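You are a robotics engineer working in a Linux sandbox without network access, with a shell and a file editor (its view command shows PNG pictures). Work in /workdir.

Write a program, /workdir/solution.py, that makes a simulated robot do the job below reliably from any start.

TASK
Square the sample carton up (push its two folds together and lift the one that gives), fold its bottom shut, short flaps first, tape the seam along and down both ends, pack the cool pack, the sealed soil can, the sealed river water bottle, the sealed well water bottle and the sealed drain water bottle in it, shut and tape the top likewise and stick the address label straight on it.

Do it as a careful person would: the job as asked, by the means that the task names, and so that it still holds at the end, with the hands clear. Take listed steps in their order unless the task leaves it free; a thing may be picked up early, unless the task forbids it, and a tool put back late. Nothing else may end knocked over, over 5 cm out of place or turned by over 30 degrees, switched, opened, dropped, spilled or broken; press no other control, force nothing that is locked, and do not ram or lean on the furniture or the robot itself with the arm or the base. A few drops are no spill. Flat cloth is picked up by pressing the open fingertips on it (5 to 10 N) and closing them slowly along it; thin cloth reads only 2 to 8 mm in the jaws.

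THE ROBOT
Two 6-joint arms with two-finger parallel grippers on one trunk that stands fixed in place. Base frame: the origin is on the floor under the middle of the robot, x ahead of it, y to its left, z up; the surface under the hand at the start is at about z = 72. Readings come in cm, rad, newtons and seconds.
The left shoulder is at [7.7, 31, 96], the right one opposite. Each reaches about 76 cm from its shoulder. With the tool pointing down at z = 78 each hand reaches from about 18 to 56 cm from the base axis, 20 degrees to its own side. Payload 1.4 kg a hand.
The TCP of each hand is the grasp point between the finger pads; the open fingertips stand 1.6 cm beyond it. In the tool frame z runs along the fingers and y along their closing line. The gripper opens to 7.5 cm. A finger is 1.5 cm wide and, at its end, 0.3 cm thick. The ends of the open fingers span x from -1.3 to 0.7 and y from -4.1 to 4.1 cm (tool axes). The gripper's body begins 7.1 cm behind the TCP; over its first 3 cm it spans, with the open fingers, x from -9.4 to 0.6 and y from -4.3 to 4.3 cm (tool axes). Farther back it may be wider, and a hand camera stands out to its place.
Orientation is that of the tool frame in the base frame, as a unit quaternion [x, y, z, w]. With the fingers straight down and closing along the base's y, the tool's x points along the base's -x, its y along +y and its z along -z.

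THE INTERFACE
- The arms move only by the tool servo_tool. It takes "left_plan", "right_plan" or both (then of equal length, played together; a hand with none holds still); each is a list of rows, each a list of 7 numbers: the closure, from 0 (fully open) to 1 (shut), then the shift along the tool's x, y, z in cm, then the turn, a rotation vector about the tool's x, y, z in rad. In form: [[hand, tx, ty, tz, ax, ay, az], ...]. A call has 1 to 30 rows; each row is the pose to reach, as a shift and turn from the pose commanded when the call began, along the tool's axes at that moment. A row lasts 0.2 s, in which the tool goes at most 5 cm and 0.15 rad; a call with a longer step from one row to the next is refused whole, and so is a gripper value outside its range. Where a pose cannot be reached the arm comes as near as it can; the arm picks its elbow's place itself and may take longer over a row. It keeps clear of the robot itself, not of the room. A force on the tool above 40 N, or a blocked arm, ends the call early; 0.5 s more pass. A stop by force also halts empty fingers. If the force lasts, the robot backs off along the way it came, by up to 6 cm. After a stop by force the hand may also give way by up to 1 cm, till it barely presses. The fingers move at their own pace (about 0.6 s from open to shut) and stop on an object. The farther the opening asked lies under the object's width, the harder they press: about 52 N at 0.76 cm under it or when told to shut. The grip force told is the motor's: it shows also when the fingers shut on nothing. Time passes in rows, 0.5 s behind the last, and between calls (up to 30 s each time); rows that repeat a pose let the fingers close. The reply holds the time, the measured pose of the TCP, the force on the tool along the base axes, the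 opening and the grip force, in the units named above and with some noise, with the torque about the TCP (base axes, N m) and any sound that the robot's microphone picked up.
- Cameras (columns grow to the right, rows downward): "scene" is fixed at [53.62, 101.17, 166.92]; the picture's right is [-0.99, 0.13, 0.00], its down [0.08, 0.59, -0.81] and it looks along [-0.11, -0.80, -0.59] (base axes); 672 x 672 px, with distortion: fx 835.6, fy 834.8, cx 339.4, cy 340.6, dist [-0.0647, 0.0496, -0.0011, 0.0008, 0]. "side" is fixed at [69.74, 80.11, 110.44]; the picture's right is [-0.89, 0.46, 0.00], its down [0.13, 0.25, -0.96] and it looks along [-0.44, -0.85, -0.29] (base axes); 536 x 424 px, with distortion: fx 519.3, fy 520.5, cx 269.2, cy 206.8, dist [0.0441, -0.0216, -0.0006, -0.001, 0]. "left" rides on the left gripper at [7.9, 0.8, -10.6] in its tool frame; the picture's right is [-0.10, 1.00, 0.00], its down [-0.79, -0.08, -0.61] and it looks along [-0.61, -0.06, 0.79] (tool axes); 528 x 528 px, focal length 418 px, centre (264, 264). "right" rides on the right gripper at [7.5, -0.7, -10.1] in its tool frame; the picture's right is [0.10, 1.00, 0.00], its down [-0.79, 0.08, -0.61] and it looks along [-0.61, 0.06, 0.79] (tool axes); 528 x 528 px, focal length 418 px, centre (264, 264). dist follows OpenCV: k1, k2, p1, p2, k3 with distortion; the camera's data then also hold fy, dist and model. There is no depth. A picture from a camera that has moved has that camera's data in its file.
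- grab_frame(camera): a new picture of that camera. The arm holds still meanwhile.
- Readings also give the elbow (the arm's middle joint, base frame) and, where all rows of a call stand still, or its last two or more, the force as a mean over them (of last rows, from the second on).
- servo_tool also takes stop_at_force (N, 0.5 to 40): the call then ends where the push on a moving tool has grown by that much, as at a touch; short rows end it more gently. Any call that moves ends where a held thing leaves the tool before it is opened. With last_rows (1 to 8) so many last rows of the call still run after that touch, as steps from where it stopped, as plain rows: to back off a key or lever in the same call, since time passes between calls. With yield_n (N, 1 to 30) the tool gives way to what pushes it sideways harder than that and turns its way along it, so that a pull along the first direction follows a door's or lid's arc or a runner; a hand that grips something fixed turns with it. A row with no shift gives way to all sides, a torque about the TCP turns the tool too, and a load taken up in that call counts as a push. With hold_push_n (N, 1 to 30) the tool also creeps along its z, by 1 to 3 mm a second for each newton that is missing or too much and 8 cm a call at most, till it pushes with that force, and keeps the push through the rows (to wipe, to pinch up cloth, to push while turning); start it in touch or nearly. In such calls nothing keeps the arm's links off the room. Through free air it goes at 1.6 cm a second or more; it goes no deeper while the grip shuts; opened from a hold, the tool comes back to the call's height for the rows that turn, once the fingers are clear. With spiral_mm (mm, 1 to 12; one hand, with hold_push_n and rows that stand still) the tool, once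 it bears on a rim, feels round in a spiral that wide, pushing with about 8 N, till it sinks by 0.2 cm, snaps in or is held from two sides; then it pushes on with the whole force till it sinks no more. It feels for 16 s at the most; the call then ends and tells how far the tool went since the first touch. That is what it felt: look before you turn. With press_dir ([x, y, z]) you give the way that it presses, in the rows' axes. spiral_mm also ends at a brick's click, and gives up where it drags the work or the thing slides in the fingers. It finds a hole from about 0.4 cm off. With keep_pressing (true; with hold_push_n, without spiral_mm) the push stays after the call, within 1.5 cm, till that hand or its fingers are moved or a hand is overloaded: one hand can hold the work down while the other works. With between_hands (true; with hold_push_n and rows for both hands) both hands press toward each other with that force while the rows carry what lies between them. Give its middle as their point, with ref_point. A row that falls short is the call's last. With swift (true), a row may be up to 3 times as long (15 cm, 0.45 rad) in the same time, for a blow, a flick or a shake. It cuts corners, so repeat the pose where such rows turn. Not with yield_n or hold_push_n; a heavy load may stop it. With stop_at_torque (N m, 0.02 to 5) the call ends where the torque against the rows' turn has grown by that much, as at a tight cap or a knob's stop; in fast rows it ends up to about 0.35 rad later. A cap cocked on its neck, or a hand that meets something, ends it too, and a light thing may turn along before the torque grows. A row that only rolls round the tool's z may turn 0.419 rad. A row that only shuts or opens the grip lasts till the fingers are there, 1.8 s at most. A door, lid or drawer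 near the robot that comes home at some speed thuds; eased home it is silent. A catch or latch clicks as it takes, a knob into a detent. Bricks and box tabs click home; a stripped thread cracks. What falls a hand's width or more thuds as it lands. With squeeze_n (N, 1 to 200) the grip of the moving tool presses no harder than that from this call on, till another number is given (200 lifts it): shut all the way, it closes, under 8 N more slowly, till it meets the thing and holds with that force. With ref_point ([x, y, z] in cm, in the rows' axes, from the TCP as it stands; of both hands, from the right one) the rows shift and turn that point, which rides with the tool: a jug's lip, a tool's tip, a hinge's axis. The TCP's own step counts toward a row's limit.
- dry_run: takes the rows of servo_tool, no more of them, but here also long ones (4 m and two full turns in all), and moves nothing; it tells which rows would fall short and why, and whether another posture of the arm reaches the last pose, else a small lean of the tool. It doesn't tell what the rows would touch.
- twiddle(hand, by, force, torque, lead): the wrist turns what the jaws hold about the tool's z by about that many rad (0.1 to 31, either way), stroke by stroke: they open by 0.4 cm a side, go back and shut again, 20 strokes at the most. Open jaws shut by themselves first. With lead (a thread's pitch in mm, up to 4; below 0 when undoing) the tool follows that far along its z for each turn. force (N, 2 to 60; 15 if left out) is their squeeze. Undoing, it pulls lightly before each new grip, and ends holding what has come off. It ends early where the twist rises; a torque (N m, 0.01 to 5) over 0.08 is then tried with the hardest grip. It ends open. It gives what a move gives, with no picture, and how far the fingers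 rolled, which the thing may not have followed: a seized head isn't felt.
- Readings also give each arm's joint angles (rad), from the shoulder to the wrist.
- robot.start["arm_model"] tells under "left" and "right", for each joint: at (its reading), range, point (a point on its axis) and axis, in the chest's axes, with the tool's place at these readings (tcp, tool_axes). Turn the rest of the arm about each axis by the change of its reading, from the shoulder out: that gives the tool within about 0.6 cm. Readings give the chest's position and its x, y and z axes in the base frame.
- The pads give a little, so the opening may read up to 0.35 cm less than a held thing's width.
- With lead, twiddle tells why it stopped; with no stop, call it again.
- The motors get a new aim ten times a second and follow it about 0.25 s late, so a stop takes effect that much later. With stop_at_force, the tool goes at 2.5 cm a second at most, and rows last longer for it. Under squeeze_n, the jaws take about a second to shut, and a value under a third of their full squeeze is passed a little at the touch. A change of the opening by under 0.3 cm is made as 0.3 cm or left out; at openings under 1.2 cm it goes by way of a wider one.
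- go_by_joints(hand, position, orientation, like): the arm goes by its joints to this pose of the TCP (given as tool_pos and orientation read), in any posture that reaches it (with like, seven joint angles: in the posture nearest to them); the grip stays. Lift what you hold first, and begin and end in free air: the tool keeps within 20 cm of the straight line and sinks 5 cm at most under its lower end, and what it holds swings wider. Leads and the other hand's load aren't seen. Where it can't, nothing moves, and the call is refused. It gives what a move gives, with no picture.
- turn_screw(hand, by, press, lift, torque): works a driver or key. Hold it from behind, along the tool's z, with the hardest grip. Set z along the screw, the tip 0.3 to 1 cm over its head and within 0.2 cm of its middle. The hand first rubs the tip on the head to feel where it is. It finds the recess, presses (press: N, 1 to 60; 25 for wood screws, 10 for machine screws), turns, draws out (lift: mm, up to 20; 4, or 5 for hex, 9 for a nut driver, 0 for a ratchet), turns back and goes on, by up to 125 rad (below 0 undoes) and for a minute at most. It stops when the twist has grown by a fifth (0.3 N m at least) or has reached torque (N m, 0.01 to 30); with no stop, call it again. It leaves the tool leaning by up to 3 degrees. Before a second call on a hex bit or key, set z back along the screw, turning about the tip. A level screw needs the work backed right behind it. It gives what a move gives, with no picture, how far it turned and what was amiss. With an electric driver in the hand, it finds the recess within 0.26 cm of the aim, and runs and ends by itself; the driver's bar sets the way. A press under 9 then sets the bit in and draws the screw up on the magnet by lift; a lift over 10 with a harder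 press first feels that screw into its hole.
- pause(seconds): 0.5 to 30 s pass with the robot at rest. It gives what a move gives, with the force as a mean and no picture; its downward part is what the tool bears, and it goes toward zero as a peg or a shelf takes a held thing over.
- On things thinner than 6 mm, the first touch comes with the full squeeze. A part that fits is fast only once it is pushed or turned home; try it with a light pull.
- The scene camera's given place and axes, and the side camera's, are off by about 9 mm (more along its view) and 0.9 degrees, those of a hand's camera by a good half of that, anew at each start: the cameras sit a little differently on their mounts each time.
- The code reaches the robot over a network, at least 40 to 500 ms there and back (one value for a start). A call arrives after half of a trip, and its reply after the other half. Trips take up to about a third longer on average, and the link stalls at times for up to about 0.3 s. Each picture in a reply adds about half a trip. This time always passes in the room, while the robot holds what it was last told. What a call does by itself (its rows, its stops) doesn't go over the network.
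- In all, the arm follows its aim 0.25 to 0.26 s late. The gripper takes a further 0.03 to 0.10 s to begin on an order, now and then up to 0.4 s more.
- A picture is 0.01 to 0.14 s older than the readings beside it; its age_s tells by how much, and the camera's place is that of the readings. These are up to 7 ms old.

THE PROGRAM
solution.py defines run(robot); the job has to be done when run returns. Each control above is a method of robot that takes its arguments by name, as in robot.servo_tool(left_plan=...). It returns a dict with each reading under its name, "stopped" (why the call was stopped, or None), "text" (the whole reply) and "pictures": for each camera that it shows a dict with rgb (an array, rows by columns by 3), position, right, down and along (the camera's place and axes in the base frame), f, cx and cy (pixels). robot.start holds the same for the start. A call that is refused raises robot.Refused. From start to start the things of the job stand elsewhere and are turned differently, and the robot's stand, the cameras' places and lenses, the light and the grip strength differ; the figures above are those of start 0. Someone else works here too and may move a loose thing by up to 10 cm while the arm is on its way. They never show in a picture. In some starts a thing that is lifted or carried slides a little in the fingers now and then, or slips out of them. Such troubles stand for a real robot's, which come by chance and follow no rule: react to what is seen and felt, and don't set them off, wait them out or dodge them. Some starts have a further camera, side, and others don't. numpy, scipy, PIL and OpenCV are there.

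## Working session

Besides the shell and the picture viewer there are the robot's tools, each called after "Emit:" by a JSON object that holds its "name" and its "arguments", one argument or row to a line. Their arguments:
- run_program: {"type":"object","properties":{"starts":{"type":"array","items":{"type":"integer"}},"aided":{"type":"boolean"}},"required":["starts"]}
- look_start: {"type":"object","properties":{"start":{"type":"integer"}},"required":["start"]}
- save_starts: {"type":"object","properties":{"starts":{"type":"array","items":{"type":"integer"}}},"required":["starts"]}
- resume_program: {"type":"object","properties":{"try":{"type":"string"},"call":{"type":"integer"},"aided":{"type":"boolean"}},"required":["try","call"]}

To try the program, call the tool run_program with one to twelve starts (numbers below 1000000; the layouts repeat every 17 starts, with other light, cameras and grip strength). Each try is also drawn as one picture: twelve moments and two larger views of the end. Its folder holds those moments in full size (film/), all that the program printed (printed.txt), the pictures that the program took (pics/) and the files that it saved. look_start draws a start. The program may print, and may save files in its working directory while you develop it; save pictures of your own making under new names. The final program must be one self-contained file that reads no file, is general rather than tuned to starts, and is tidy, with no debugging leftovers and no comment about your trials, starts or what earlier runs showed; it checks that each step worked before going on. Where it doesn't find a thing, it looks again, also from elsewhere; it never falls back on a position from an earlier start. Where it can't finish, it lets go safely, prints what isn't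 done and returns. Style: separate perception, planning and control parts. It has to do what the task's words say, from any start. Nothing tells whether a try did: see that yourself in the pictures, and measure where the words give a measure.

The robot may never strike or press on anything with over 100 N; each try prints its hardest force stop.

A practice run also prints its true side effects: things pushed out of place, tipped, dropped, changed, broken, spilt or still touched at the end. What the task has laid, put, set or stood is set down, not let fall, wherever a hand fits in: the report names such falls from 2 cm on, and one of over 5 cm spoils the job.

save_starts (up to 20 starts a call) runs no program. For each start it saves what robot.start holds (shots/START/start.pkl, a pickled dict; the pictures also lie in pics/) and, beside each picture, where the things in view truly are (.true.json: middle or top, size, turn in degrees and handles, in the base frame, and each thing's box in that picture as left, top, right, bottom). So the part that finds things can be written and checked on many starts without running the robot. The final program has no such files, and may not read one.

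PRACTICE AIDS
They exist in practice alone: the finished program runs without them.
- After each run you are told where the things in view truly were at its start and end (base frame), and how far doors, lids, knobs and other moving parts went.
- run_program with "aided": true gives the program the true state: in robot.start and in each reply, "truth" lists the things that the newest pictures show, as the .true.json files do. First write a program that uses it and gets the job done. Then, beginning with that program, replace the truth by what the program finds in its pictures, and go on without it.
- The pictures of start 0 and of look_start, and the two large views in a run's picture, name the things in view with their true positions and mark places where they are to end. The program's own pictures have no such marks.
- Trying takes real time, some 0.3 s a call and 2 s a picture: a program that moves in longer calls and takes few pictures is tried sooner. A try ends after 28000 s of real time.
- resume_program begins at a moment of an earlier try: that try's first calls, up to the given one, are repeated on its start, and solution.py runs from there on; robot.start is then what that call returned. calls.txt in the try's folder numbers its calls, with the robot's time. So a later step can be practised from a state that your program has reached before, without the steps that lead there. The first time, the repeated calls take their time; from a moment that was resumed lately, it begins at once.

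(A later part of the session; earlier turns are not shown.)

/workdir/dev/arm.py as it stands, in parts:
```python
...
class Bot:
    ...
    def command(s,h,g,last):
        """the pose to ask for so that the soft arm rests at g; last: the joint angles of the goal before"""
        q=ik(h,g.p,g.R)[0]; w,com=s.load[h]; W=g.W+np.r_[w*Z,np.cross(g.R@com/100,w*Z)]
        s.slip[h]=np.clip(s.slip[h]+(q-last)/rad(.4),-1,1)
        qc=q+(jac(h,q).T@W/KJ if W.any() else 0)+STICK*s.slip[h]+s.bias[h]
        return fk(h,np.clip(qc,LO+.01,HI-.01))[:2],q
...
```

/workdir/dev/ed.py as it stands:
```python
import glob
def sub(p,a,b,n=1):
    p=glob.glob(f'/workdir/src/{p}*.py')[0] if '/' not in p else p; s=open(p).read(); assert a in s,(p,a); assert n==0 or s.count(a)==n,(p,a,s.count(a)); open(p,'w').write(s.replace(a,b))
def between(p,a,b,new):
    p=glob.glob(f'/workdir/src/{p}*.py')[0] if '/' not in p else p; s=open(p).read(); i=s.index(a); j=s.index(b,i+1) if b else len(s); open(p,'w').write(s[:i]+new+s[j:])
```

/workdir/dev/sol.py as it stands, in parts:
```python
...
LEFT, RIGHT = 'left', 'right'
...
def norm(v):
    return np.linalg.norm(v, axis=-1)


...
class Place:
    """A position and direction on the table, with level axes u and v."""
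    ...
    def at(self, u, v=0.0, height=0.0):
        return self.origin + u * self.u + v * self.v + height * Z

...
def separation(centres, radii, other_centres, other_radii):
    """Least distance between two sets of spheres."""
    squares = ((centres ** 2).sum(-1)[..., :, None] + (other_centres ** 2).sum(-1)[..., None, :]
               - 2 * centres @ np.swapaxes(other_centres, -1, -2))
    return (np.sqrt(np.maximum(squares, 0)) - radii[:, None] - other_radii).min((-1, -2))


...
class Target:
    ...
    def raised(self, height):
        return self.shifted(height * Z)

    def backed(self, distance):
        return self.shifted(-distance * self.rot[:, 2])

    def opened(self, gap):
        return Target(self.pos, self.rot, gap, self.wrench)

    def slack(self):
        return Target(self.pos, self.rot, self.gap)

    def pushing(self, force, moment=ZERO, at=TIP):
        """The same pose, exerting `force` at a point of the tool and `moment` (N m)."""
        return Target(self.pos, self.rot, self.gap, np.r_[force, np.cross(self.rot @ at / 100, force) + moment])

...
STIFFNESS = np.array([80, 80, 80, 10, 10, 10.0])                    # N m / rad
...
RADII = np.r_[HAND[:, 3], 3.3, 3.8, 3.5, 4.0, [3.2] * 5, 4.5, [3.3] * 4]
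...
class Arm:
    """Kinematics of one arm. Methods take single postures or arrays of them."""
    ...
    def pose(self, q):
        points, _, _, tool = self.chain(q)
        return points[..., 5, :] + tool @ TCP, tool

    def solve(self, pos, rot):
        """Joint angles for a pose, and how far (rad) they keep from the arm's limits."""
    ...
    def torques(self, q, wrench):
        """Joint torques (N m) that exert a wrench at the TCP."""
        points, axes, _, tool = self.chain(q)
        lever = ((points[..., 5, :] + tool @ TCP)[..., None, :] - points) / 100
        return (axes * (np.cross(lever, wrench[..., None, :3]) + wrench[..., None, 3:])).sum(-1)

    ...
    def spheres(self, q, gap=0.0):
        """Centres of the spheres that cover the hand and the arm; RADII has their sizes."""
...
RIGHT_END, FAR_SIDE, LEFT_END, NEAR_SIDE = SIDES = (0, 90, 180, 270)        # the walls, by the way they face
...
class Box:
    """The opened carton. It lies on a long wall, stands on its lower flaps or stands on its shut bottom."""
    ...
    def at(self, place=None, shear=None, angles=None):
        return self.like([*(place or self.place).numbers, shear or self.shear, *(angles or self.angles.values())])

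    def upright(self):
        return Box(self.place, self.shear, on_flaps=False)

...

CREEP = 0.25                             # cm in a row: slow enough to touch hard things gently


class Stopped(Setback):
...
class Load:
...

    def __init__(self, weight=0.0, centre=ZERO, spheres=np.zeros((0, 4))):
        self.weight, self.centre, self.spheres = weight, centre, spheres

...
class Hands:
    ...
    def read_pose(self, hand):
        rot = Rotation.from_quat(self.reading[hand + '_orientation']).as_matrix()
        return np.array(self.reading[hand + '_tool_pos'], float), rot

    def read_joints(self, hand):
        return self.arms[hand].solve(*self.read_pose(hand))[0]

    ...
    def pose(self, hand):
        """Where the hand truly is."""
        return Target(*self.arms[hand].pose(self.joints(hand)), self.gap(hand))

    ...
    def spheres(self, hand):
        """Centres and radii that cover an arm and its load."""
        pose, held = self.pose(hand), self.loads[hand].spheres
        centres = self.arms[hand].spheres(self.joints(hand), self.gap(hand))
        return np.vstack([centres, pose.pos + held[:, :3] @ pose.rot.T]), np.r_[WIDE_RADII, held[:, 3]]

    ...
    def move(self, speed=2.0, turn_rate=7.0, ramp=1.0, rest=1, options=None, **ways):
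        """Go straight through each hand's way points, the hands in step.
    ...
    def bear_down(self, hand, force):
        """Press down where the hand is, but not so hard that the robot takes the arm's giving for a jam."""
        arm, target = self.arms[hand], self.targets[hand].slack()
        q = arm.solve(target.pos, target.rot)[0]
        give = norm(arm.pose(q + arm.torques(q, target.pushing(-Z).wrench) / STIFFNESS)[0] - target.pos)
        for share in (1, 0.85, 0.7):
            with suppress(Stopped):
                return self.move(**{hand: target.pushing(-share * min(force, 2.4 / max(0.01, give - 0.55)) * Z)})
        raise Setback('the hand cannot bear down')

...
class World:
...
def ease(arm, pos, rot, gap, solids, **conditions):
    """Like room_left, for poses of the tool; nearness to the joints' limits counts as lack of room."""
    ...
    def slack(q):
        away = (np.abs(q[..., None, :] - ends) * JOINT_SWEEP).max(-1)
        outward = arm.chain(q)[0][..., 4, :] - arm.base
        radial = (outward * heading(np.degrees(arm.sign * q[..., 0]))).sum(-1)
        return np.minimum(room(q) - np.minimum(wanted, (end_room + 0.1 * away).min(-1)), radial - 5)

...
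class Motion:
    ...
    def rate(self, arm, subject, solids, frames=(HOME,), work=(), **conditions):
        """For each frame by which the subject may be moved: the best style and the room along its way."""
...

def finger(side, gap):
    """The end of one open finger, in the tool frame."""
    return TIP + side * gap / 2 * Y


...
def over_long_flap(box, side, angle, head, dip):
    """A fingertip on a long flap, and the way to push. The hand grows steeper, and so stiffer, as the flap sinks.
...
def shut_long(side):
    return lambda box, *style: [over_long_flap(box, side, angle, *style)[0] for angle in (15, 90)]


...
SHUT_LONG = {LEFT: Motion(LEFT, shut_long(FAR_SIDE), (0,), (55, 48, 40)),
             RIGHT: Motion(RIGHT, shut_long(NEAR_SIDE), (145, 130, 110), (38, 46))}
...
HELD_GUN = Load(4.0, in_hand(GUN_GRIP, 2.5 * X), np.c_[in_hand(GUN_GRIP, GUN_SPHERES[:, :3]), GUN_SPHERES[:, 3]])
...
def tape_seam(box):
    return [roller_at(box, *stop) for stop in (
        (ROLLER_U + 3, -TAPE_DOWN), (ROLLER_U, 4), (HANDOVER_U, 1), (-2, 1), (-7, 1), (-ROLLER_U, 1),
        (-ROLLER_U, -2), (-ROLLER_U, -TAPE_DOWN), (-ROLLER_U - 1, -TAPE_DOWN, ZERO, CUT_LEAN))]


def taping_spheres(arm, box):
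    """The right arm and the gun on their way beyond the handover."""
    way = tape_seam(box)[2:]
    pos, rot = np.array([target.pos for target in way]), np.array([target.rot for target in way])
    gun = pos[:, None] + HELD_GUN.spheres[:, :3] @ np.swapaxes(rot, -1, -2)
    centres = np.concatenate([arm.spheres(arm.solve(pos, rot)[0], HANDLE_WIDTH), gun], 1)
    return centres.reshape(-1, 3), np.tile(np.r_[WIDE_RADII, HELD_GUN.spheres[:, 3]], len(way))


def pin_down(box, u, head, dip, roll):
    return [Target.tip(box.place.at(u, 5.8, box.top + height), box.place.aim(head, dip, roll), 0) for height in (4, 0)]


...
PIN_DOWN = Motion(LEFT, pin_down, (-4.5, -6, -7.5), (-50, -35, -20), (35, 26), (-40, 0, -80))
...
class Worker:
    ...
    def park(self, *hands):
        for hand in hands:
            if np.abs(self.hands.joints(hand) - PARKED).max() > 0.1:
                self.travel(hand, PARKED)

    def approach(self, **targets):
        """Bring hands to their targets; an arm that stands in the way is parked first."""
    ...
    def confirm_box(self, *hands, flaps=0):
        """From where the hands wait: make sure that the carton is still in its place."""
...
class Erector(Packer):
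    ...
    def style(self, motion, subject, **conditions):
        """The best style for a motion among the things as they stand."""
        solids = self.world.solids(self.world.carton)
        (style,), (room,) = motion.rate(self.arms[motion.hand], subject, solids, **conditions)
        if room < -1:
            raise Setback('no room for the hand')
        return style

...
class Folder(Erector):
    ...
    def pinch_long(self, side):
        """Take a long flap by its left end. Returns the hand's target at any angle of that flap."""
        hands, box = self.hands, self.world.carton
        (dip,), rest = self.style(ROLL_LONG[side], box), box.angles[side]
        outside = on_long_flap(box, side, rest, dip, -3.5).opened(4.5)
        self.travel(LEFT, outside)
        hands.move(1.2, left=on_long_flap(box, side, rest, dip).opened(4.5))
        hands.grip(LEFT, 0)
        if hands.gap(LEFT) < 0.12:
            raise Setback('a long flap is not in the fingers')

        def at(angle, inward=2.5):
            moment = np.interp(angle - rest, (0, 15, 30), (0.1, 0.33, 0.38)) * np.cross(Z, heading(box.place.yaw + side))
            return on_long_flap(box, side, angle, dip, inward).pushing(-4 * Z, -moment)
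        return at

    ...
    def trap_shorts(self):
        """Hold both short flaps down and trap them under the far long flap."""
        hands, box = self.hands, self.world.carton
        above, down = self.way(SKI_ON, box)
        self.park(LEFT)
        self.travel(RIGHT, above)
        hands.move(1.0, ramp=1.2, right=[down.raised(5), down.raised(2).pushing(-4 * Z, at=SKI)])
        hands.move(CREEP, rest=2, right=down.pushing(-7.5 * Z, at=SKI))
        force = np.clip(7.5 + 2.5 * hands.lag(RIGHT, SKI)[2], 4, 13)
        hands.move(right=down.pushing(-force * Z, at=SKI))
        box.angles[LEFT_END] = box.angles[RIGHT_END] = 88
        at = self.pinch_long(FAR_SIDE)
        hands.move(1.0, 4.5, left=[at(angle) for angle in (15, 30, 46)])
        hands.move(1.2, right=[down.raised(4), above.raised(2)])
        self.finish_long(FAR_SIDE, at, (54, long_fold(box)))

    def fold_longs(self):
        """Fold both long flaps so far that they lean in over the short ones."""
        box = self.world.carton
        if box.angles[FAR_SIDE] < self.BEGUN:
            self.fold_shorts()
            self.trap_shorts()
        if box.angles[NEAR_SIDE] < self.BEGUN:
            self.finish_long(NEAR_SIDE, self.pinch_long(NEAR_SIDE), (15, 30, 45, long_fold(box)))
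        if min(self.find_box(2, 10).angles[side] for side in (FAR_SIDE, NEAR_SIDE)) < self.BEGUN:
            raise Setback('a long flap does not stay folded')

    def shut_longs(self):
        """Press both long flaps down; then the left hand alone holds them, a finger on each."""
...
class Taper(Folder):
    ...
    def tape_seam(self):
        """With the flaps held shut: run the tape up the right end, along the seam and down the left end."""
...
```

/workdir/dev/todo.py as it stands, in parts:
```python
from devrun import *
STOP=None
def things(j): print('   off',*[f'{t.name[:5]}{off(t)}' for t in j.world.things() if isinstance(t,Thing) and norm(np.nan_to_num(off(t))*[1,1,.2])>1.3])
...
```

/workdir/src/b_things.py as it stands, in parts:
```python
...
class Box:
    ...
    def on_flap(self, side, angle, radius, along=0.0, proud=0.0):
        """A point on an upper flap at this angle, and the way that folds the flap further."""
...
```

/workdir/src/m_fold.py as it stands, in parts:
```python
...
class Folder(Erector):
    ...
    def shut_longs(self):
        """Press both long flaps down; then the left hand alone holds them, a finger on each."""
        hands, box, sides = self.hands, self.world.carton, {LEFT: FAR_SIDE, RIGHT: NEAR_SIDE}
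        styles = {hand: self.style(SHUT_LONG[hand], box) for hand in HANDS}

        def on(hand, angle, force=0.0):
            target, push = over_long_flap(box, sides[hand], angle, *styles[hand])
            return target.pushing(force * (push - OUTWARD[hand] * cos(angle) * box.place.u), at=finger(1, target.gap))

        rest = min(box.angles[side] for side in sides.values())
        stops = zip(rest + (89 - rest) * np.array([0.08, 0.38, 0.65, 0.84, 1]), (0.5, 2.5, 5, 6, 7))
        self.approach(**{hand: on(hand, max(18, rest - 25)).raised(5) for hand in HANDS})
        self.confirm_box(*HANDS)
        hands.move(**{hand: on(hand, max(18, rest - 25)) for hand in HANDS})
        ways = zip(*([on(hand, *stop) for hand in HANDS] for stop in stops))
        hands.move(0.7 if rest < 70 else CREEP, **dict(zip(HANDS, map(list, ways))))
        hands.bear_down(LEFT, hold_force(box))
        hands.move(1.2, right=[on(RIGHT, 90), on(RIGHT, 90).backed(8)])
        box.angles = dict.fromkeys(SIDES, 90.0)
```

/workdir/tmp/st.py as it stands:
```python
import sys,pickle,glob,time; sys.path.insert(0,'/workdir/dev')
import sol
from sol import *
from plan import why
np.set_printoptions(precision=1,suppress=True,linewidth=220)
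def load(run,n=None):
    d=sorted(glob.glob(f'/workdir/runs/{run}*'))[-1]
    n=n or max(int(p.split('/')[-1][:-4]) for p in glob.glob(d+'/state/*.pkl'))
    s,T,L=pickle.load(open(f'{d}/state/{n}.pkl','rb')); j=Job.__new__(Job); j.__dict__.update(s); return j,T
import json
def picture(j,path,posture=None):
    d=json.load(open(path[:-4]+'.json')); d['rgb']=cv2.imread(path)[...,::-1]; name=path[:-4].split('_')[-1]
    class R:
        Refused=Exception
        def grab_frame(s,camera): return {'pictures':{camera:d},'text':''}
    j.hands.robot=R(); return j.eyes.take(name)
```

```bash
cd /workdir/dev; python3 - <<'EOF'
from ed import *
sub('f_','''def taping_spheres(arm, box):
    """The right arm and the gun on their way beyond the handover."""
    way = tape_seam(box)[2:]
    pos, rot = np.array([target.pos for target in way]), np.array([target.rot for target in way])
    gun = pos[:, None] + HELD_GUN.spheres[:, :3] @ np.swapaxes(rot, -1, -2)
    centres = np.concatenate([arm.spheres(arm.solve(pos, rot)[0], HANDLE_WIDTH), gun], 1)
    return centres.reshape(-1, 3), np.tile(np.r_[WIDE_RADII, HELD_GUN.spheres[:, 3]], len(way))
''','''def taping_spheres(arm, box):
    """The right arm and the gun on their way beyond the handover."""
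    return swept_by(arm, [target.opened(HANDLE_WIDTH) for target in tape_seam(box)[2:]], HELD_GUN.spheres)
''')
sub('f_','''def finger(side, gap):''','''def swept_by(arm, way, held=NO_SPHERES):
    """Centres and radii of the spheres that cover an arm and its load along a way."""
    pos, rot, gap = (np.array([getattr(target, part) for target in way]) for part in ('pos', 'rot', 'gap'))
    load = pos[:, None] + held[:, :3] @ np.swapaxes(rot, -1, -2)
    centres = np.concatenate([arm.spheres(arm.solve(pos, rot)[0], gap), load], 1)
    return centres.reshape(-1, 3), np.tile(np.r_[WIDE_RADII, held[:, 3]], len(way))


def finger(side, gap):''')
sub('m_',"above, down = self.way(SKI_ON, box)","above, down = self.way(SKI_ON, box, other=swept_by(self.arms[LEFT], self.way(ROLL_LONG[FAR_SIDE], box)))")
sub('m_',"(dip,), rest = self.style(ROLL_LONG[side], box), box.angles[side]","(dip,), rest = self.style(ROLL_LONG[side], box, other=hands.spheres(RIGHT)), box.angles[side]")
sub('m_',"""        if box.angles[NEAR_SIDE] < self.BEGUN:
""","""        if box.angles[NEAR_SIDE] < self.BEGUN:
            self.park(RIGHT)
""")
EOF
grep -n "NO_SPHERES =" ../src/*.py; cat > once.py <<'EOF'
def bd(hand,force):
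    t=hands.targets[hand].slack(); hands.move(1.2, right=hands.targets[RIGHT].slack().backed(8))
    for f in range(9,27,2):
        hands.move(**{hand:t.pushing(-f*Z)}); print('   cmd',hands.command[hand][0]-hands.read_pose(hand)[0],np.degrees(hands.arms[hand].solve(*hands.command[hand])[0]-hands.read_joints(hand)),hands.reading['left_force'])
    raise Done
hands.bear_down=bd; S.watch=True
try: j.shut_longs()
finally: del hands.bear_down
EOF
./build
```

```text
../src/h_items.py:10:NO_SPHERES = np.zeros((0, 4))
```

```bash
cd /workdir/dev; python3 - <<'EOF'
from ed import *
sub('h_',"NO_SPHERES = np.zeros((0, 4))\n","")
sub('c_',"""CREEP = 0.25                             # cm in a row: slow enough to touch hard things gently
""","""CREEP = 0.25                             # cm in a row: slow enough to touch hard things gently
NO_SPHERES = np.zeros((0, 4))
""")
sub('c_',"spheres=np.zeros((0, 4))):","spheres=NO_SPHERES):")
EOF
./build; sed -n 1,14p ../src/h_items.py
```

```text
# ---- carrying the items

DIPS = np.array([90, 100, 110, 80, 72, 64, 56, 48, 40, 31, 22])
HEADS = np.arange(0, 360, 20)
GRIP_SLACK = 1.8                         # how much wider than an item the fingers open
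EXTRA_CARRY = 0.6                        # the room (cm) that one more carry is worth
HOVER = 4, 5                             # how far the hand waits over an item, and back along the fingers
UPRIGHT = np.eye(3)
# In the box: u, v, height, and a lean toward the robot that keeps the wrist off the far flap.
SLOTS = {'cool pack': (0, 0.8, 0.2, 8), 'soil can': (0, 0.4, 2.5, 3), 'river water bottle': (-9.2, 0, 0, 0),
         'well water bottle': (9.2, 0, 0, 0), 'drain water bottle': (0, -5.5, 0, 0)}
```

Emit:
{"name": "resume_program", "arguments": {
  "try": "126_start39",
  "call": 254,
  "aided": true
}}

```text
start 39: the program ran to its end; ended at 580 s after 2 calls; force stops 0; side effects: pk gun was pushed out of place; picture: runs/127_start39/film.png
truly, at the start (base frame, cm): sample carton middle [28.4, -18.5, 72.2], turned -131.0 degrees; cool pack middle [40.5, 4.5, 73.2], turned 42.0 degrees; sample carton inside top [25.0, -15.6, 80.3], turned -131.0 degrees; sealed soil can middle [43.3, 16.9, 73.6], turned -41.0 degrees; sealed river water bottle middle [43.6, -6.6, 75.8], turned -33.0 degrees; sealed well water bottle middle [51.0, 10.0, 75.8], turned 111.0 degrees; sealed drain water bottle middle [49.2, 23.2, 75.8], turned 48.0 degrees; address label middle [61.1, -0.7, 79.5], turned -171.0 degrees; sample carton left wall middle [30.7, -15.9, 72.8], turned to 2.0 degrees (shut 90.0, open 0.0); sample carton left bottom flap middle [24.1, -10.1, 72.8], turned to 0.0 degrees (shut 90.0, open 0.0); sample carton front bottom flap middle [21.5, -12.5, 72.2], turned to 0.0 degrees (shut 90.0, open 0.0); sample carton left top flap middle [37.3, -21.6, 72.8], turned to 0.0 degrees (shut 90.0, open 0.0); sample carton front top flap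 middle [35.2, -24.5, 72.2], turned to 0.0 degrees (shut 90.0, open 0.0); sample carton back wall middle [17.9, -30.6, 73.1], turned to 178.0 degrees (shut 90.0, open 0.0); sample carton back bottom flap middle [11.0, -24.6, 73.1], turned to 0.0 degrees (shut 90.0, open 0.0); sample carton back top flap middle [24.7, -36.6, 73.1], turned to 0.0 degrees (shut 90.0, open 0.0)
truly, at the end (base frame, cm): sample carton middle [33.5, -22.3, 85.1], turned -57.0 degrees; cool pack middle [66.6, 9.8, 73.2], turned -39.0 degrees; sample carton inside top [40.4, -17.9, 89.6], turned -57.0 degrees; sealed soil can middle [43.3, 16.9, 73.6], turned -41.0 degrees; sealed river water bottle middle [53.4, 16.7, 75.8], turned 68.0 degrees; sealed well water bottle middle [55.4, 10.3, 75.8], turned 10.0 degrees; sealed drain water bottle middle [45.3, 24.9, 73.9], turned 74.0 degrees; address label middle [61.1, -0.7, 79.5], turned -171.0 degrees; sample carton back bottom flap middle [45.8, -14.7, 93.8], turned to 28.0 degrees (shut 90.0, open 0.0); sample carton left bottom flap middle [36.3, -11.6, 90.0], turned to 87.0 degrees (shut 90.0, open 0.0); sample carton front bottom flap middle [35.5, -21.0, 93.5], turned to 36.7 degrees (shut 90.0, open 0.0); sample carton back wall middle [47.4, -13.7, 85.1], turned to 91.0 degrees (shut 90.0, open 0.0); sample carton left wall middle [34.1, -8.2, 85.1], turned to 89.0 degrees (shut 90.0, open 0.0); sample carton right bottom flap middle [44.6, -24.4, 90.1], turned to 86.1 degrees (shut 90.0, open 0.0); sample carton left top flap middle [34.1, -8.1, 76.4], turned to -1.1 degrees (shut 90.0, open 0.0); sample carton back top flap middle [47.4, -13.7, 76.0], turned to 0.5 degrees (shut 90.0, open 0.0)
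truly, parts that move: sample carton left wall turns from 90 (shut) to 0 (open) degrees: 2 at the start, 2 to 124.6 on the way, 89 at the end; sample carton left bottom flap turns from 90 (shut) to 0 (open) degrees: 0 at the start, 0 to 118 on the way, 87 at the end; sample carton front bottom flap turns from 90 (shut) to 0 (open) degrees: 0 at the start, -2 to 75.2 on the way, 36.7 at the end; sample carton left top flap turns from 90 (shut) to 0 (open) degrees: 0 at the start, -1.2 to 0 on the way, -1.1 at the end; sample carton front top flap turns from 90 (shut) to 0 (open) degrees: 0 at the start, -1 to 1.3 on the way, 1.2 at the end; sample carton back wall turns from 90 (shut) to 0 (open) degrees: 178 at the start, 55.4 to 178 on the way, 91 at the end; sample carton back bottom flap turns from 90 (shut) to 0 (open) degrees: 0 at the start, -3.2 to 74.7 on the way, 28 at the end; sample carton back top flap turns from 90 (shut) to 0 (open) degrees: 0 at the start, 0 to 1.6 on the way, 0.5 at the end
ABORT   File "/workdir/dev/sol.py", line 2299, in approach
    self.travel(hand, target)
    ~~~~~~~~~~~^^^^^^^^^^^^^^
  File "/workdir/dev/sol.py", line 2277, in travel
    raise Setback('a pose is out of reach')
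sol.Setback: a pose is out of reach
```

```bash
cd /workdir; cat > tmp/a3.py <<'EOF'
from st import *
j,T=load('126_start39',254); h=j.hands; w=j.world; box=w.carton; print(box.numbers)
for W in [box.place.numbers,(38,-18.7,-53),(42,-17,-60),(44,-18,-60),(40,-14,-60),(40,-22,-60)]:
 for b in (box.at(Place(*W)),box.at(Place(*W)).upright()):
  o=[]
  for hand,side in ((LEFT,FAR_SIDE),(RIGHT,NEAR_SIDE)):
    for st in SHUT_LONG[hand].styles:
        ts=[over_long_flap(b,side,a,*st)[0].raised(u) for a,u in ((18,5),(18,0),(55,0),(90,0))]
        e=[ease(h.arms[hand],t.pos[None],t.rot[None],t.gap,[])[0] for t in ts]
        o.append(f'{st}{e[0]:.0f},{min(e[1:]):.0f}'.replace(' ',''))
  print(np.round(W),b.top,*o)
EOF
cd tmp; python3 a3.py
```

```text
[ 40.7 -17.5 -57.8  88.7  87.9  32.3  88.7  37.3]
[ 41. -18. -58.] 18.37 (0,55)11,11 (0,48)11,11 (0,40)11,11 (145,38)-1,3 (145,46)-0,4 (130,38)6,10 (130,46)6,10 (110,38)11,11 (110,46)11,11
[ 41. -18. -58.] 10.5 (0,55)11,10 (0,48)11,10 (0,40)11,10 (145,38)5,5 (145,46)6,6 (130,38)11,11 (130,46)11,11 (110,38)11,9 (110,46)11,10
[ 38. -19. -53.] 18.37 (0,55)11,11 (0,48)11,10 (0,40)11,9 (145,38)-4,-0 (145,46)-3,1 (130,38)2,6 (130,46)2,6 (110,38)11,11 (110,46)10,11
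[ 38. -19. -53.] 10.5 (0,55)11,7 (0,48)11,6 (0,40)11,5 (145,38)1,1 (145,46)2,2 (130,38)8,8 (130,46)9,10 (110,38)11,8 (110,46)11,9
[ 42 -17 -60] 18.37 (0,55)11,11 (0,48)11,11 (0,40)11,11 (145,38)1,5 (145,46)1,5 (130,38)8,11 (130,46)7,11 (110,38)11,11 (110,46)11,11
[ 42 -17 -60] 10.5 (0,55)11,10 (0,48)11,10 (0,40)11,11 (145,38)7,7 (145,46)7,8 (130,38)11,11 (130,46)11,11 (110,38)11,9 (110,46)11,10
[ 44 -18 -60] 18.37 (0,55)7,10 (0,48)7,11 (0,40)9,11 (145,38)-0,4 (145,46)0,4 (130,38)7,11 (130,46)7,11 (110,38)11,11 (110,46)11,11
[ 44 -18 -60] 10.5 (0,55)10,10 (0,48)11,10 (0,40)11,10 (145,38)6,6 (145,46)6,8 (130,38)11,11 (130,46)11,11 (110,38)11,11 (110,46)11,11
[ 40 -14 -60] 18.37 (0,55)11,11 (0,48)11,11 (0,40)11,11 (145,38)3,7 (145,46)3,7 (130,38)10,11 (130,46)9,11 (110,38)11,11 (110,46)11,11
[ 40 -14 -60] 10.5 (0,55)11,11 (0,48)11,10 (0,40)11,10 (145,38)10,10 (145,46)10,11 (130,38)11,11 (130,46)11,11 (110,38)11,8 (110,46)11,8
[ 40 -22 -60] 18.37 (0,55)8,10 (0,48)8,10 (0,40)10,11 (145,38)-3,0 (145,46)-3,1 (130,38)3,7 (130,46)3,7 (110,38)11,11 (110,46)11,11
[ 40 -22 -60] 10.5 (0,55)11,10 (0,48)11,10 (0,40)11,10 (145,38)2,2 (145,46)3,3 (130,38)9,9 (130,46)9,11 (110,38)11,8 (110,46)11,8
```

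```bash
cd /workdir/dev; python3 - <<'EOF'
from ed import *
sub('f_',"""    return lambda box, *style: [over_long_flap(box, side, angle, *style)[0] for angle in (15, 90)]
""","""    return lambda box, *style: [over_long_flap(box, side, angle, *style)[0].raised(up)
                                for angle, up in ((15, 5), (15, 0), (90, 0))]
""")
EOF
./build
```

```text
(no output)
```

Emit:
{"name": "resume_program", "arguments": {
  "try": "126_start39",
  "call": 254,
  "aided": true
}}

```text
start 39: the program ran to its end; ended at 600 s after 13 calls; force stops 0; side effects: pk gun was pushed out of place; pk carton back bottom is still touched; pk carton front bottom is still touched; picture: runs/128_start39/film.png
truly, at the start (base frame, cm): sample carton middle [28.4, -18.5, 72.2], turned -131.0 degrees; cool pack middle [40.5, 4.5, 73.2], turned 42.0 degrees; sample carton inside top [25.0, -15.6, 80.3], turned -131.0 degrees; sealed soil can middle [43.3, 16.9, 73.6], turned -41.0 degrees; sealed river water bottle middle [43.6, -6.6, 75.8], turned -33.0 degrees; sealed well water bottle middle [51.0, 10.0, 75.8], turned 111.0 degrees; sealed drain water bottle middle [49.2, 23.2, 75.8], turned 48.0 degrees; address label middle [61.1, -0.7, 79.5], turned -171.0 degrees; sample carton left wall middle [30.7, -15.9, 72.8], turned to 2.0 degrees (shut 90.0, open 0.0); sample carton left bottom flap middle [24.1, -10.1, 72.8], turned to 0.0 degrees (shut 90.0, open 0.0); sample carton front bottom flap middle [21.5, -12.5, 72.2], turned to 0.0 degrees (shut 90.0, open 0.0); sample carton left top flap middle [37.3, -21.6, 72.8], turned to 0.0 degrees (shut 90.0, open 0.0); sample carton front top flap middle [35.2, -24.5, 72.2], turned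 to 0.0 degrees (shut 90.0, open 0.0); sample carton back wall middle [17.9, -30.6, 73.1], turned to 178.0 degrees (shut 90.0, open 0.0); sample carton back bottom flap middle [11.0, -24.6, 73.1], turned to 0.0 degrees (shut 90.0, open 0.0); sample carton back top flap middle [24.7, -36.6, 73.1], turned to 0.0 degrees (shut 90.0, open 0.0)
truly, at the end (base frame, cm): sample carton middle [34.2, -24.0, 85.1], turned -56.0 degrees; cool pack middle [66.6, 9.8, 73.2], turned -39.0 degrees; sample carton inside top [40.9, -19.4, 89.6], turned -56.0 degrees; sealed soil can middle [43.3, 16.9, 73.6], turned -41.0 degrees; sealed river water bottle middle [53.4, 16.7, 75.8], turned 68.0 degrees; sealed well water bottle middle [55.4, 10.3, 75.8], turned 10.0 degrees; sealed drain water bottle middle [45.3, 24.9, 73.9], turned 74.0 degrees; address label middle [61.1, -0.7, 79.5], turned -171.0 degrees; sample carton left bottom flap middle [36.7, -13.1, 89.9], turned to 89.1 degrees (shut 90.0, open 0.0); sample carton back bottom flap middle [44.5, -17.1, 91.1], turned to 78.0 degrees (shut 90.0, open 0.0); sample carton front bottom flap middle [37.5, -21.7, 91.0], turned to 78.3 degrees (shut 90.0, open 0.0); sample carton left wall middle [34.4, -9.7, 85.1], turned to 89.7 degrees (shut 90.0, open 0.0); sample carton right bottom flap middle [45.2, -25.7, 89.9], turned to 89.0 degrees (shut 90.0, open 0.0); sample carton back wall middle [47.8, -14.8, 85.1], turned to 90.3 degrees (shut 90.0, open 0.0); sample carton right wall middle [47.5, -29.1, 85.1], turned to 89.7 degrees (shut 90.0, open 0.0); sample carton left top flap middle [34.4, -9.7, 76.4], turned to -1.1 degrees (shut 90.0, open 0.0)
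truly, parts that move: sample carton left wall turns from 90 (shut) to 0 (open) degrees: 2 at the start, 2 to 89.7 on the way, 89.7 at the end; sample carton left bottom flap turns from 90 (shut) to 0 (open) degrees: 0 at the start, 0 to 90 on the way, 89.1 at the end; sample carton front bottom flap turns from 90 (shut) to 0 (open) degrees: 0 at the start, 0 to 90.3 on the way, 78.3 at the end; sample carton left top flap turns from 90 (shut) to 0 (open) degrees: 0 at the start, -1.1 to 0 on the way, -1.1 at the end; sample carton front top flap turns from 90 (shut) to 0 (open) degrees: 0 at the start, 0 to 1.2 on the way, 1.2 at the end; sample carton back wall turns from 90 (shut) to 0 (open) degrees: 178 at the start, 90.3 to 178 on the way, 90.3 at the end; sample carton back bottom flap turns from 90 (shut) to 0 (open) degrees: 0 at the start, 0 to 90.3 on the way, 78 at the end; sample carton back top flap turns from 90 (shut) to 0 (open) degrees: 0 at the start, -0.2 to 0.5 on the way, -0.1 at the end
ABORT   File "/workdir/dev/devrun.py", line 22, in send
    try: _send(s,rows,opt)
         ~~~~~^^^^^^^^^^^^
  File "/workdir/dev/sol.py", line 814, in send
    raise Stopped(trouble)
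sol.Stopped: stopped in row 3 (left hand): the arm was blocked (hand on something outside); the commanded pose is now the measured one
```

```bash
cd /workdir; dev/lq 128_start39 40 200
```

```text
resume (np.float64(0.020615528128085064), '/workdir/runs/126_start39/state/254.pkl', 254)
   T [33.5, -22.3, 85.1] yaw -57 tilt 90 | Bb=28 Bw=91 Fb=37 Lb=87 Lw=89 Rb=86
#260 shut_longs:2911 L 42,-11,97 e0.2,0.1,0.1 a1 g5.6 | R 37,-24,96 e0.1,0.1,-0.0 a0 g0.0 
   T [33.5, -22.3, 85.1] yaw -57 tilt 90 | Rw=89
#261 shut_longs:2913 L 37,-13,91 e0.4,-0.6,0.0 a1 g5.6 F-0,-0,-7 | R 40,-21,91 e-0.2,0.0,-0.2 a1 g0.0 F0,0,-7 
   T [33.3, -22.8, 85.1] yaw -56 tilt 90 | Bb=90 Fb=90 Lb=90 Rb=90
#263 shut_longs:2914 L 37,-13,91 e0.4,-0.6,0.1 a1 g5.6 F0,0,-9 
   cmd [-3.1  4.  -5.4] [ 0.1  3.4  3.1  7.5  0.3 -0.3] [2.0, 0.0, 8.3]
#264 shut_longs:2914 L 37,-13,91 e0.5,-0.5,0.0 a2 g5.6 F0,0,-11 
   cmd [-3.7  4.7 -6.2] [ 0.2  4.2  3.3  9.1  0.3 -0.2] [0.6, 0.0, 10.7]
#265 shut_longs:2914 L 37,-13,91 e0.4,-0.5,0.0 a2 g5.6 F0,0,-13 
   cmd [-4.3  5.5 -7. ] [ 0.1  4.9  4.  10.2  0.2 -0. ] [-0.2, -0.1, 14.6]
#266 shut_longs:2914 L 37,-13,91 e1.3,-1.6,1.0 a5 g5.6 F0,0,-15 STOP stopped in row 3 (left hand): the arm was blocked (hand on something outside); the command
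   T [34.2, -24.0, 85.1] yaw -56 tilt 90 | Bb=78 Fb=78
ABORT   File "/workdir/dev/devrun.py", line 22, in send
    try: _send(s,rows,opt)
         ~~~~~^^^^^^^^^^^^
  File "/workdir/dev/sol.py", line 814, in send
    raise Stopped(trouble)
sol.Stopped: stopped in row 3 (left hand): the arm was blocked (hand on something outside); the commanded pose is now the measured one

== checkpoint 267 end t=599
```

```bash
cd /workdir; tail -3 runs/128_start39/calls.txt | cut -c1-300; grep -h "blocked" runs/1*/log.txt | grep -v "bear_down" | cut -c1-125 | awk '{$1="";print}' | tail -24; grep -h "bear_down" runs/1*/log.txt | grep -v STOP | awk '{print $4,$7,$8}' | sort | uniq -c | sort -k3 | awk '{printf "%s %s %s %s; ",$1,$2,$3,$4}'
```

```text
265 597.7 s servo_tool
266 599.4 s servo_tool
267 599.5 s grab_frame
 stopped in row 11 (left hand): the arm was blocked (hand on something outside); the commanded pose is now the me
 prise_flat:2653 L 28,6,73 e-0.1,0.1,0.2 a0 g0.0 | R 52,-30,73 e0.5,-0.2,0.9 a2 g0.0 STOP stopped in row 4 (right hand):
 while trying to square the carton up: stopped in row 4 (right hand): the arm was blocked; the commanded pose is now t
 shut_longs:2914 L 37,-13,91 e1.3,-1.6,1.0 a5 g5.6 F0,0,-15 STOP stopped in row 3 (left hand): the arm was blocked (hand
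 stopped in row 3 (left hand): the arm was blocked (hand on something outside); the commanded pose is now the mea
1 40,-13,82 g0.0 F0,0,-12; 1 40,-14,90 g0.0 F0,0,-12; 1 42,-12,90 g0.0 F0,0,-12; 1 45,-10,82 g0.0 F0,0,-12; 1 45,-11,82 g0.0 F0,0,-12; 2 43,-5,82 g0.0 F0,0,-12; 2 44,-10,82 g0.0 F0,0,-12; 2 44,-9,82 g0.0 F0,0,-12; 1 41,-14,90 g0.0 F0,0,-13; 1 40,-5,90 g0.0 F0,0,-16; 1 42,-10,90 g0.0 F0,0,-16; 1 42,-11,90 g0.0 F0,0,-16; 1 43,-7,90 g0.0 F0,0,-16; 1 44,-10,90 g0.0 F0,0,-16; 2 43,-10,90 g0.0 F0,0,-16; 3 42,-12,90 g0.0 F0,0,-16; 8 37,-14,91 g5.5 F0,0,-14; 1 38,-12,91 g5.5 F0,0,-15; 1 37,-12,91 g5.5 F0,0,-16; 1 37,-8,91 g5.5 F0,0,-16; 1 38,-10,91 g5.5 F0,0,-16; 2 38,-12,91 g5.5 F0,0,-16; 1 33,-15,83 g5.6 F0,0,-12; 1 37,-7,83 g5.6 F0,0,-12; 1 39,-12,83 g5.6 F0,0,-12; 1 39,-13,83 g5.6 F0,0,-12; 2 38,-11,83 g5.6 F0,0,-12; 2 38,-12,83 g5.6 F0,0,-12; 1 33,-17,91 g5.6 F0,0,-14; 1 36,-16,91 g5.6 F0,0,-14; 2 37,-14,91 g5.6 F0,0,-14; 1 35,-7,91 g5.6 F0,0,-16; 1 37,-12,91 g5.6 F0,0,-16; 1 38,-11,91 g5.6 F0,0,-16; 1 38,-9,91 g5.6 F0,0,-16; 1 37,-16,83 g5.6 F0,0,-8; 
```

```bash
cd /workdir; cat > tmp/a2.py <<'EOF'
from st import *
L,R=Arm(LEFT),Arm(RIGHT)
for W in [(42,-17,-60),(38,-18.7,-53),(40,-22,-60),(46,-14,-45),(44,-10,-52)]:
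  for box in (Box(Place(*W),90),Box(Place(*W),90).upright()):
    out=[]; o=swept_by(R,[t.opened(2.2) for t in tape_seam(box)[:3]],HELD_GUN.spheres)
    for dip in (55,60,64):
        t=over_long_flap(box,FAR_SIDE,89,0,dip)[0]; c,r=swept_by(L,[t,t.raised(4)]); r0=np.tile(RADII,2)
        out.append(f'{dip}: {separation(c,r,*o):.1f} ik {ease(L,t.pos[None],t.rot[None],t.gap,[])[0]:.1f} ')
    st,rm=PIN_DOWN.rate(L,box,[],other=taping_spheres(R,box)); t=pin_down(box,*st[0])[1]; q=L.solve(t.pos,t.rot)[0]; e=L.torques(q,t.pushing(-Z).wrench)/STIFFNESS
    print(W,box.top,*out,st,rm,round(float(norm(L.pose(q+e)[0]-t.pos)),2),np.degrees(e*13))
EOF
cd tmp; python3 a2.py
```

```text
(42, -17, -60) 18.37 55: 2.8 ik 10.5  60: 1.2 ik 10.2  64: 0.2 ik 6.8  [(-7.5, -35, 26, -40)] [2.4] 0.64 [ 0.   4.5  3.   6.1  8.4 -1.9]
(42, -17, -60) 10.5 55: 2.8 ik 10.2  60: 1.2 ik 10.0  64: 0.2 ik 9.8  [(-4.5, -35, 26, -40)] [2.7] 0.69 [ 0.   4.8  2.9  6.6  8.1 -1.9]
(38, -18.7, -53) 18.37 55: 2.3 ik 10.6  60: 0.6 ik 10.4  64: -0.6 ik 8.5  [(-4.5, -50, 26, -40)] [2.9] 0.64 [ 0.   4.6  2.9  5.4  8.8 -1.9]
(38, -18.7, -53) 10.5 55: 2.3 ik 7.0  60: 0.6 ik 7.9  64: -0.6 ik 8.7  [(-4.5, -50, 26, -40)] [2.9] 0.64 [ 0.   4.6  2.7  5.4  8.8 -1.9]
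(40, -22, -60) 18.37 55: 2.6 ik 9.6  60: 1.0 ik 5.2  64: 0.5 ik 1.6  [(-6, -35, 26, -40)] [2.4] 0.73 [ 0.   4.9  3.2  7.9  7.3 -1.9]
(40, -22, -60) 10.5 55: 2.6 ik 9.8  60: 1.0 ik 9.5  64: -0.2 ik 6.6  [(-4.5, -35, 26, -40)] [2.7] 0.76 [ 0.   5.1  3.1  8.1  7.2 -1.9]
(46, -14, -45) 18.37 55: 2.3 ik 10.5  60: 0.7 ik 10.0  64: -0.6 ik 6.4  [(-4.5, -50, 26, -40)] [2.8] 0.65 [ 0.   4.7  2.9  5.3  8.9 -1.9]
(46, -14, -45) 10.5 55: 2.3 ik 10.2  60: 0.7 ik 10.0  64: -0.6 ik 9.7  [(-4.5, -50, 26, -40)] [2.9] 0.65 [ 0.   4.7  2.7  5.3  8.9 -1.9]
(44, -10, -52) 18.37 55: 2.7 ik 10.9  60: 1.1 ik 10.8  64: 0.0 ik 10.6  [(-4.5, -35, 26, -40)] [2.3] 0.63 [ 0.   4.4  3.   6.6  8.1 -1.9]
(44, -10, -52) 10.5 55: 2.7 ik 10.7  60: 1.1 ik 10.5  64: 0.0 ik 10.3  [(-4.5, -35, 26, -40)] [2.7] 0.62 [ 0.   4.4  2.7  6.6  8.1 -1.9]
```

```bash
cd /workdir/dev; rm once.py; python3 - <<'EOF'
from ed import *
sub('c_',"min(force, 2.4 / max(0.01, give - 0.55))","min(force, 9.6 / give)")
between('m_',"        def on(hand, angle, force=0.0):","        hands.bear_down(LEFT","""        def on(hand, angle, force=0.0):
            target, push = over_long_flap(box, sides[hand], angle, *styles[hand])
            return target.pushing(force * (push - OUTWARD[hand] * cos(angle) * box.place.u), at=finger(1, target.gap))

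        rest, extra = min(box.angles[side] for side in sides.values()), dict.fromkeys(HANDS, 0.0)
        self.approach(**{hand: on(hand, max(18, rest - 25)).raised(5) for hand in HANDS})
        self.confirm_box(*HANDS)
        hands.move(**{hand: on(hand, max(18, rest - 25)) for hand in HANDS})
        for angle in np.linspace(rest + 4, 89, 7):
            force = np.interp(angle - rest, (0, 36, 55), (0, 6, 7))
            hands.move(0.7 if rest < 70 else CREEP, **{hand: on(hand, angle, np.clip(force + extra[hand], 0, 10.5))
                                                       for hand in HANDS})
            for hand, side in sides.items():
                extra[hand] -= hands.lag(hand) @ box.on_flap(side, angle, 5.9)[1]
""")
sub('./todo.py',"STOP=None","STOP=12")
EOF
grep -n "def on_flap" -A10 ../src/b_things.py; ./build; sed -n '/def shut_longs/,$p' ../src/m_fold.py | tail -8
```

```text
242:    def on_flap(self, side, angle, radius, along=0.0, proud=0.0):
243-        """A point on an upper flap at this angle, and the way that folds the flap further."""
244-        out = heading(self.place.yaw + side)
245-        half, hinge = (HALF_WIDTH, LONG_HINGE) if side % 180 else (HALF_LENGTH, SHORT_HINGE)
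246-        push = -cos(angle) * out - sin(angle) * Z
247-        return (self.place.at(0, 0, self.middle + hinge) + half * out + along * np.cross(Z, out)
248-                + radius * (cos(angle) * Z - sin(angle) * out) - proud * push), push
249-
250-
            force = np.interp(angle - rest, (0, 36, 55), (0, 6, 7))
            hands.move(0.7 if rest < 70 else CREEP, **{hand: on(hand, angle, np.clip(force + extra[hand], 0, 10.5))
                                                       for hand in HANDS})
            for hand, side in sides.items():
                extra[hand] -= hands.lag(hand) @ box.on_flap(side, angle, 5.9)[1]
        hands.bear_down(LEFT, hold_force(box))
        hands.move(1.2, right=[on(RIGHT, 90), on(RIGHT, 90).backed(8)])
        box.angles = dict.fromkeys(SIDES, 90.0)
```

Emit:
{"name": "resume_program", "arguments": {
  "try": "126_start30",
  "call": 654,
  "aided": true
}}

```text
start 30: the program ran to its end; ended at 2260 s after 270 calls; force stops 0; side effects: pk carton back top is still touched; pk gun is still touched; pk carton front top is still touched; picture: runs/129_start30/film.png
truly, at the start (base frame, cm): sample carton middle [31.7, -10.8, 72.2], turned -141.0 degrees; cool pack middle [55.3, 1.4, 73.2], turned 131.0 degrees; sample carton inside top [28.9, -7.3, 80.3], turned -141.0 degrees; sealed soil can middle [67.9, 5.7, 73.6], turned -47.0 degrees; sealed river water bottle middle [56.0, 13.1, 75.8], turned 147.0 degrees; sealed well water bottle middle [43.2, 4.4, 75.8], turned 36.0 degrees; sealed drain water bottle middle [62.4, 9.9, 75.8], turned -55.0 degrees; address label middle [62.9, -14.1, 79.5], turned -115.0 degrees; sample carton front bottom flap middle [26.0, -3.7, 72.2], turned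 to 0.0 degrees (shut 90.0, open 0.0); sample carton left bottom flap middle [29.0, -1.8, 72.8], turned to 0.0 degrees (shut 90.0, open 0.0); sample carton left wall middle [34.5, -8.6, 72.8], turned to 2.0 degrees (shut 90.0, open 0.0); sample carton back bottom flap middle [13.5, -13.7, 73.1], turned to 0.0 degrees (shut 90.0, open 0.0); sample carton back wall middle [19.2, -20.8, 73.1], turned to 178.0 degrees (shut 90.0, open 0.0); sample carton left top flap middle [39.9, -15.4, 72.8], turned to 0.0 degrees (shut 90.0, open 0.0); sample carton front top flap middle [37.4, -17.9, 72.2], turned to 0.0 degrees (shut 90.0, open 0.0); sample carton back top flap middle [25.0, -27.9, 73.1], turned to 0.0 degrees (shut 90.0, open 0.0)
truly, at the end (base frame, cm): sample carton middle [51.1, -12.4, 77.2], turned -65.0 degrees; cool pack middle [44.3, -16.8, 73.9], turned -65.0 degrees; sample carton inside top [43.6, -15.8, 72.8], turned -65.0 degrees; sealed soil can middle [43.5, -15.7, 76.7], turned -110.0 degrees; sealed river water bottle middle [39.6, -8.2, 76.5], turned -75.0 degrees; sealed well water bottle middle [47.1, -24.6, 76.5], turned -119.0 degrees; sealed drain water bottle middle [38.8, -18.5, 76.1], turned -28.0 degrees; address label middle [62.9, -14.1, 79.5], turned -115.0 degrees; sample carton left top flap middle [40.5, -8.9, 81.9], turned to 90.0 degrees (shut 90.0, open 0.0); red tape gun middle [47.4, -31.0, 93.7], turned -41.0 degrees; sample carton back top flap middle [39.9, -17.5, 82.3], turned to 90.3 degrees (shut 90.0, open 0.0); sample carton left wall middle [38.8, -5.2, 77.2], turned to 89.6 degrees (shut 90.0, open 0.0); sample carton front top flap middle [49.6, -13.0, 86.1], turned to 22.6 degrees (shut 90.0, open 0.0); sample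 carton left bottom flap middle [40.5, -8.9, 72.5], turned to 89.7 degrees (shut 90.0, open 0.0); sample carton back wall middle [36.2, -19.2, 77.2], turned to 90.3 degrees (shut 90.0, open 0.0); sample carton back bottom flap middle [39.9, -17.5, 72.2], turned to 90.0 degrees (shut 90.0, open 0.0)
truly, parts that move: sample carton front bottom flap turns from 90 (shut) to 0 (open) degrees: 0 at the start, -4.7 to 90.3 on the way, 90 at the end; sample carton left bottom flap turns from 90 (shut) to 0 (open) degrees: 0 at the start, 0 to 133.4 on the way, 89.7 at the end; sample carton left wall turns from 90 (shut) to 0 (open) degrees: 2 at the start, 2 to 117.3 on the way, 89.6 at the end; sample carton back bottom flap turns from 90 (shut) to 0 (open) degrees: 0 at the start, -1.5 to 90.3 on the way, 90 at the end; sample carton back wall turns from 90 (shut) to 0 (open) degrees: 178 at the start, 62.7 to 178 on the way, 90.3 at the end; sample carton left top flap turns from 90 (shut) to 0 (open) degrees: 0 at the start, -1.3 to 107.1 on the way, 90 at the end; sample carton front top flap turns from 90 (shut) to 0 (open) degrees: 0 at the start, -2.5 to 61.8 on the way, 22.6 at the end; sample carton back top flap turns from 90 (shut) to 0 (open) degrees: 0 at the start, -1.5 to 90.3 on the way, 90.3 at the end
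```

```bash
cd /workdir; head -42 runs/129_start30/log.txt | cut -c1-160; dev/summ 129
```

```text
resume (np.float64(0.03907684736516072), '/workdir/runs/126_start30/state/654.pkl', 654)
#657 look_at:2342 R 17,-45,91 e0.2,0.5,-0.2 a4 g7.5 
   T [50.1, -12.9, 77.2] yaw -63 tilt 90 | Bb=90 Bt=22 Bw=90 Ft=22 Lb=90 Lt=83 Lw=90
#658 look_at:2342 R 17,-49,92 e-0.0,0.1,-0.1 a0 g7.5 
   find tape gun [  6.1 -52.4 357. ] err [ 1.5 -0.1  2. ] [0.73, 0.44]
#660 approach:2300 L 45,-9,95 e0.0,-0.0,-0.1 a0 g5.6 
   T [50.1, -12.9, 77.2] yaw -63 tilt 90 | Rt=83
#661 approach:2300 R 38,-22,93 e0.0,-0.0,-0.1 a0 g0.0 
#665 shut_longs:2910 L 45,-9,90 e0.2,-0.2,0.5 a1 g5.6 | R 38,-22,88 e0.0,0.0,-0.1 a0 g0.0 
   T [50.1, -12.9, 77.2] yaw -63 tilt 90 | Rw=90
#666 shut_longs:2913 L 44,-10,89 e1.0,0.2,0.8 a2 g5.6 F-0,-1,-0 | R 39,-21,88 e-0.1,0.1,-0.0 a0 g0.0 F0,1,-0 
#667 shut_longs:2913 L 43,-10,89 e1.6,0.3,1.2 a4 g5.6 F-1,-4,-2 | R 40,-21,87 e-1.0,0.2,0.0 a3 g0.0 F1,2,-1 
   T [50.1, -12.9, 77.2] yaw -63 tilt 90 | Bt=25 Ft=25
#668 shut_longs:2913 L 43,-11,88 e0.5,-0.9,0.9 a3 g5.6 F-2,-6,-5 | R 41,-20,87 e-1.9,0.6,-0.3 a5 g0.0 F1,4,-3 
   T [50.1, -12.9, 77.2] yaw -63 tilt 90 | Bt=33 Ft=49 Lt=87 Rt=87
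#669 shut_longs:2913 L 42,-11,87 e-3.5,-1.8,-2.5 a7 g5.6 F-2,-7,-8 | R 41,-20,86 e-1.3,1.0,-0.0 a4 g0.0 F1,5,-6 
   T [50.9, -12.7, 77.2] yaw -64 tilt 90 | Bt=45 Ft=31
#670 shut_longs:2913 L 41,-11,86 e-2.7,-1.3,-1.8 a6 g5.5 F-1,-3,-6 | R 42,-20,85 e-1.3,1.0,0.3 a5 g0.0 F1,4,-7 
   T [50.9, -12.7, 77.2] yaw -64 tilt 90 | Bt=54 Lt=90
#671 shut_longs:2913 L 40,-11,84 e-1.8,-0.9,-1.0 a5 g5.6 F-0,-1,-4 | R 42,-20,84 e-1.3,1.0,0.8 a4 g0.0 F1,2,-9 
   T [50.9, -12.7, 77.2] yaw -64 tilt 90 | Bt=64
#672 shut_longs:2913 L 40,-11,83 e-1.3,-1.5,0.5 a6 g5.7 F-0,-0,-3 | R 42,-19,83 e-1.3,1.0,1.5 a5 g0.0 F0,0,-10 
   T [50.9, -12.7, 77.2] yaw -64 tilt 90 | Bt=68 Lt=88
#673 bear_down:733 L 40,-11,83 e-1.4,-1.6,0.6 a6 g5.7 F0,0,-12 
#674 shut_longs:2918 R 42,-26,88 e-0.0,0.1,-0.1 a1 g0.0 
#676 look_at:2342 R 36,-26,106 e0.1,-0.1,-0.1 a0 g7.5 
#677 look_at:2342 R 37,-27,107 e0.1,-0.1,-0.1 a0 g7.5 
   box  [ 43.8 -15.1 -63.2  91.   90.   89.9  90.   90.2] err [ 0.3  1.1  0.8  1.4  1.6 58.8  1.6 22.4] (np.float64(0.878125), 2)
#679 grasp_gun:2933 R 1,-54,79 e-0.0,0.2,-0.0 a0 g4.4 
#682 descend:754 R 2,-54,74 e-0.1,0.1,-0.1 a0 g4.4 
#683 descend:756 R 2,-54,73 e-0.1,0.1,-0.0 a0 g4.4 
#684 grasp_gun:2937 R 2,-54,73 e-0.1,0.0,-0.0 a0 g2.2 
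#685 take_gun:2983 R 2,-54,86 e-0.0,-0.2,-0.2 a1 g2.2 | roller 28.3,-40.7,5.1 
#686 tape_seam:3082 R 48,-36,109 e0.1,0.0,0.2 a0 g2.2 | roller 14.1,-5.0,8.2 
#687 tape_seam:3082 R 53,-29,97 e-0.0,-0.0,-0.2 a1 g2.2 | roller 16.9,-0.2,-4.8 
#688 roll:3008 R 52,-27,97 e0.0,-0.0,-0.4 a1 g2.2 | roller 14.0,-0.2,-5.1 
#689 roll:3008 R 52,-26,97 e0.0,-0.1,-0.2 a0 g2.2 F-3,5,0 | roller 13.2,0.0,-4.9 
#690 roll:3008 R 53,-26,97 e-0.1,-0.0,-0.3 a1 g2.2 | roller 13.9,1.0,-5.0 
#691 roll:3008 R 53,-25,97 e0.1,-0.1,-0.2 a0 g2.2 F-3,5,0 | roller 13.1,1.3,-4.9 
#692 roll:3008 R 53,-25,97 e0.1,-0.1,-0.2 a0 g2.2 F-3,5,0 | roller 13.1,1.3,-4.9 
#693 roll:3008 R 51,-27,97 e0.1,-0.2,-0.1 a0 g2.2 | roller 14.3,-1.2,-4.8 
#694 roll:3008 R 51,-26,97 e-0.0,-0.2,-0.3 a1 g2.2 F-3,5,0 | roller 13.1,-1.3,-4.9 
--- 129_start30: 11@924 end@924 
Setback while trying to tape the top: the tape does not take
Setback while trying to tape the top: the tape does not take
Setback while trying to tape the top: the tape does not take
Setback while trying to tape the top: the tape does not take
== checkpoint 924 11 tape the top FAILED cpu=10 t=2259
```

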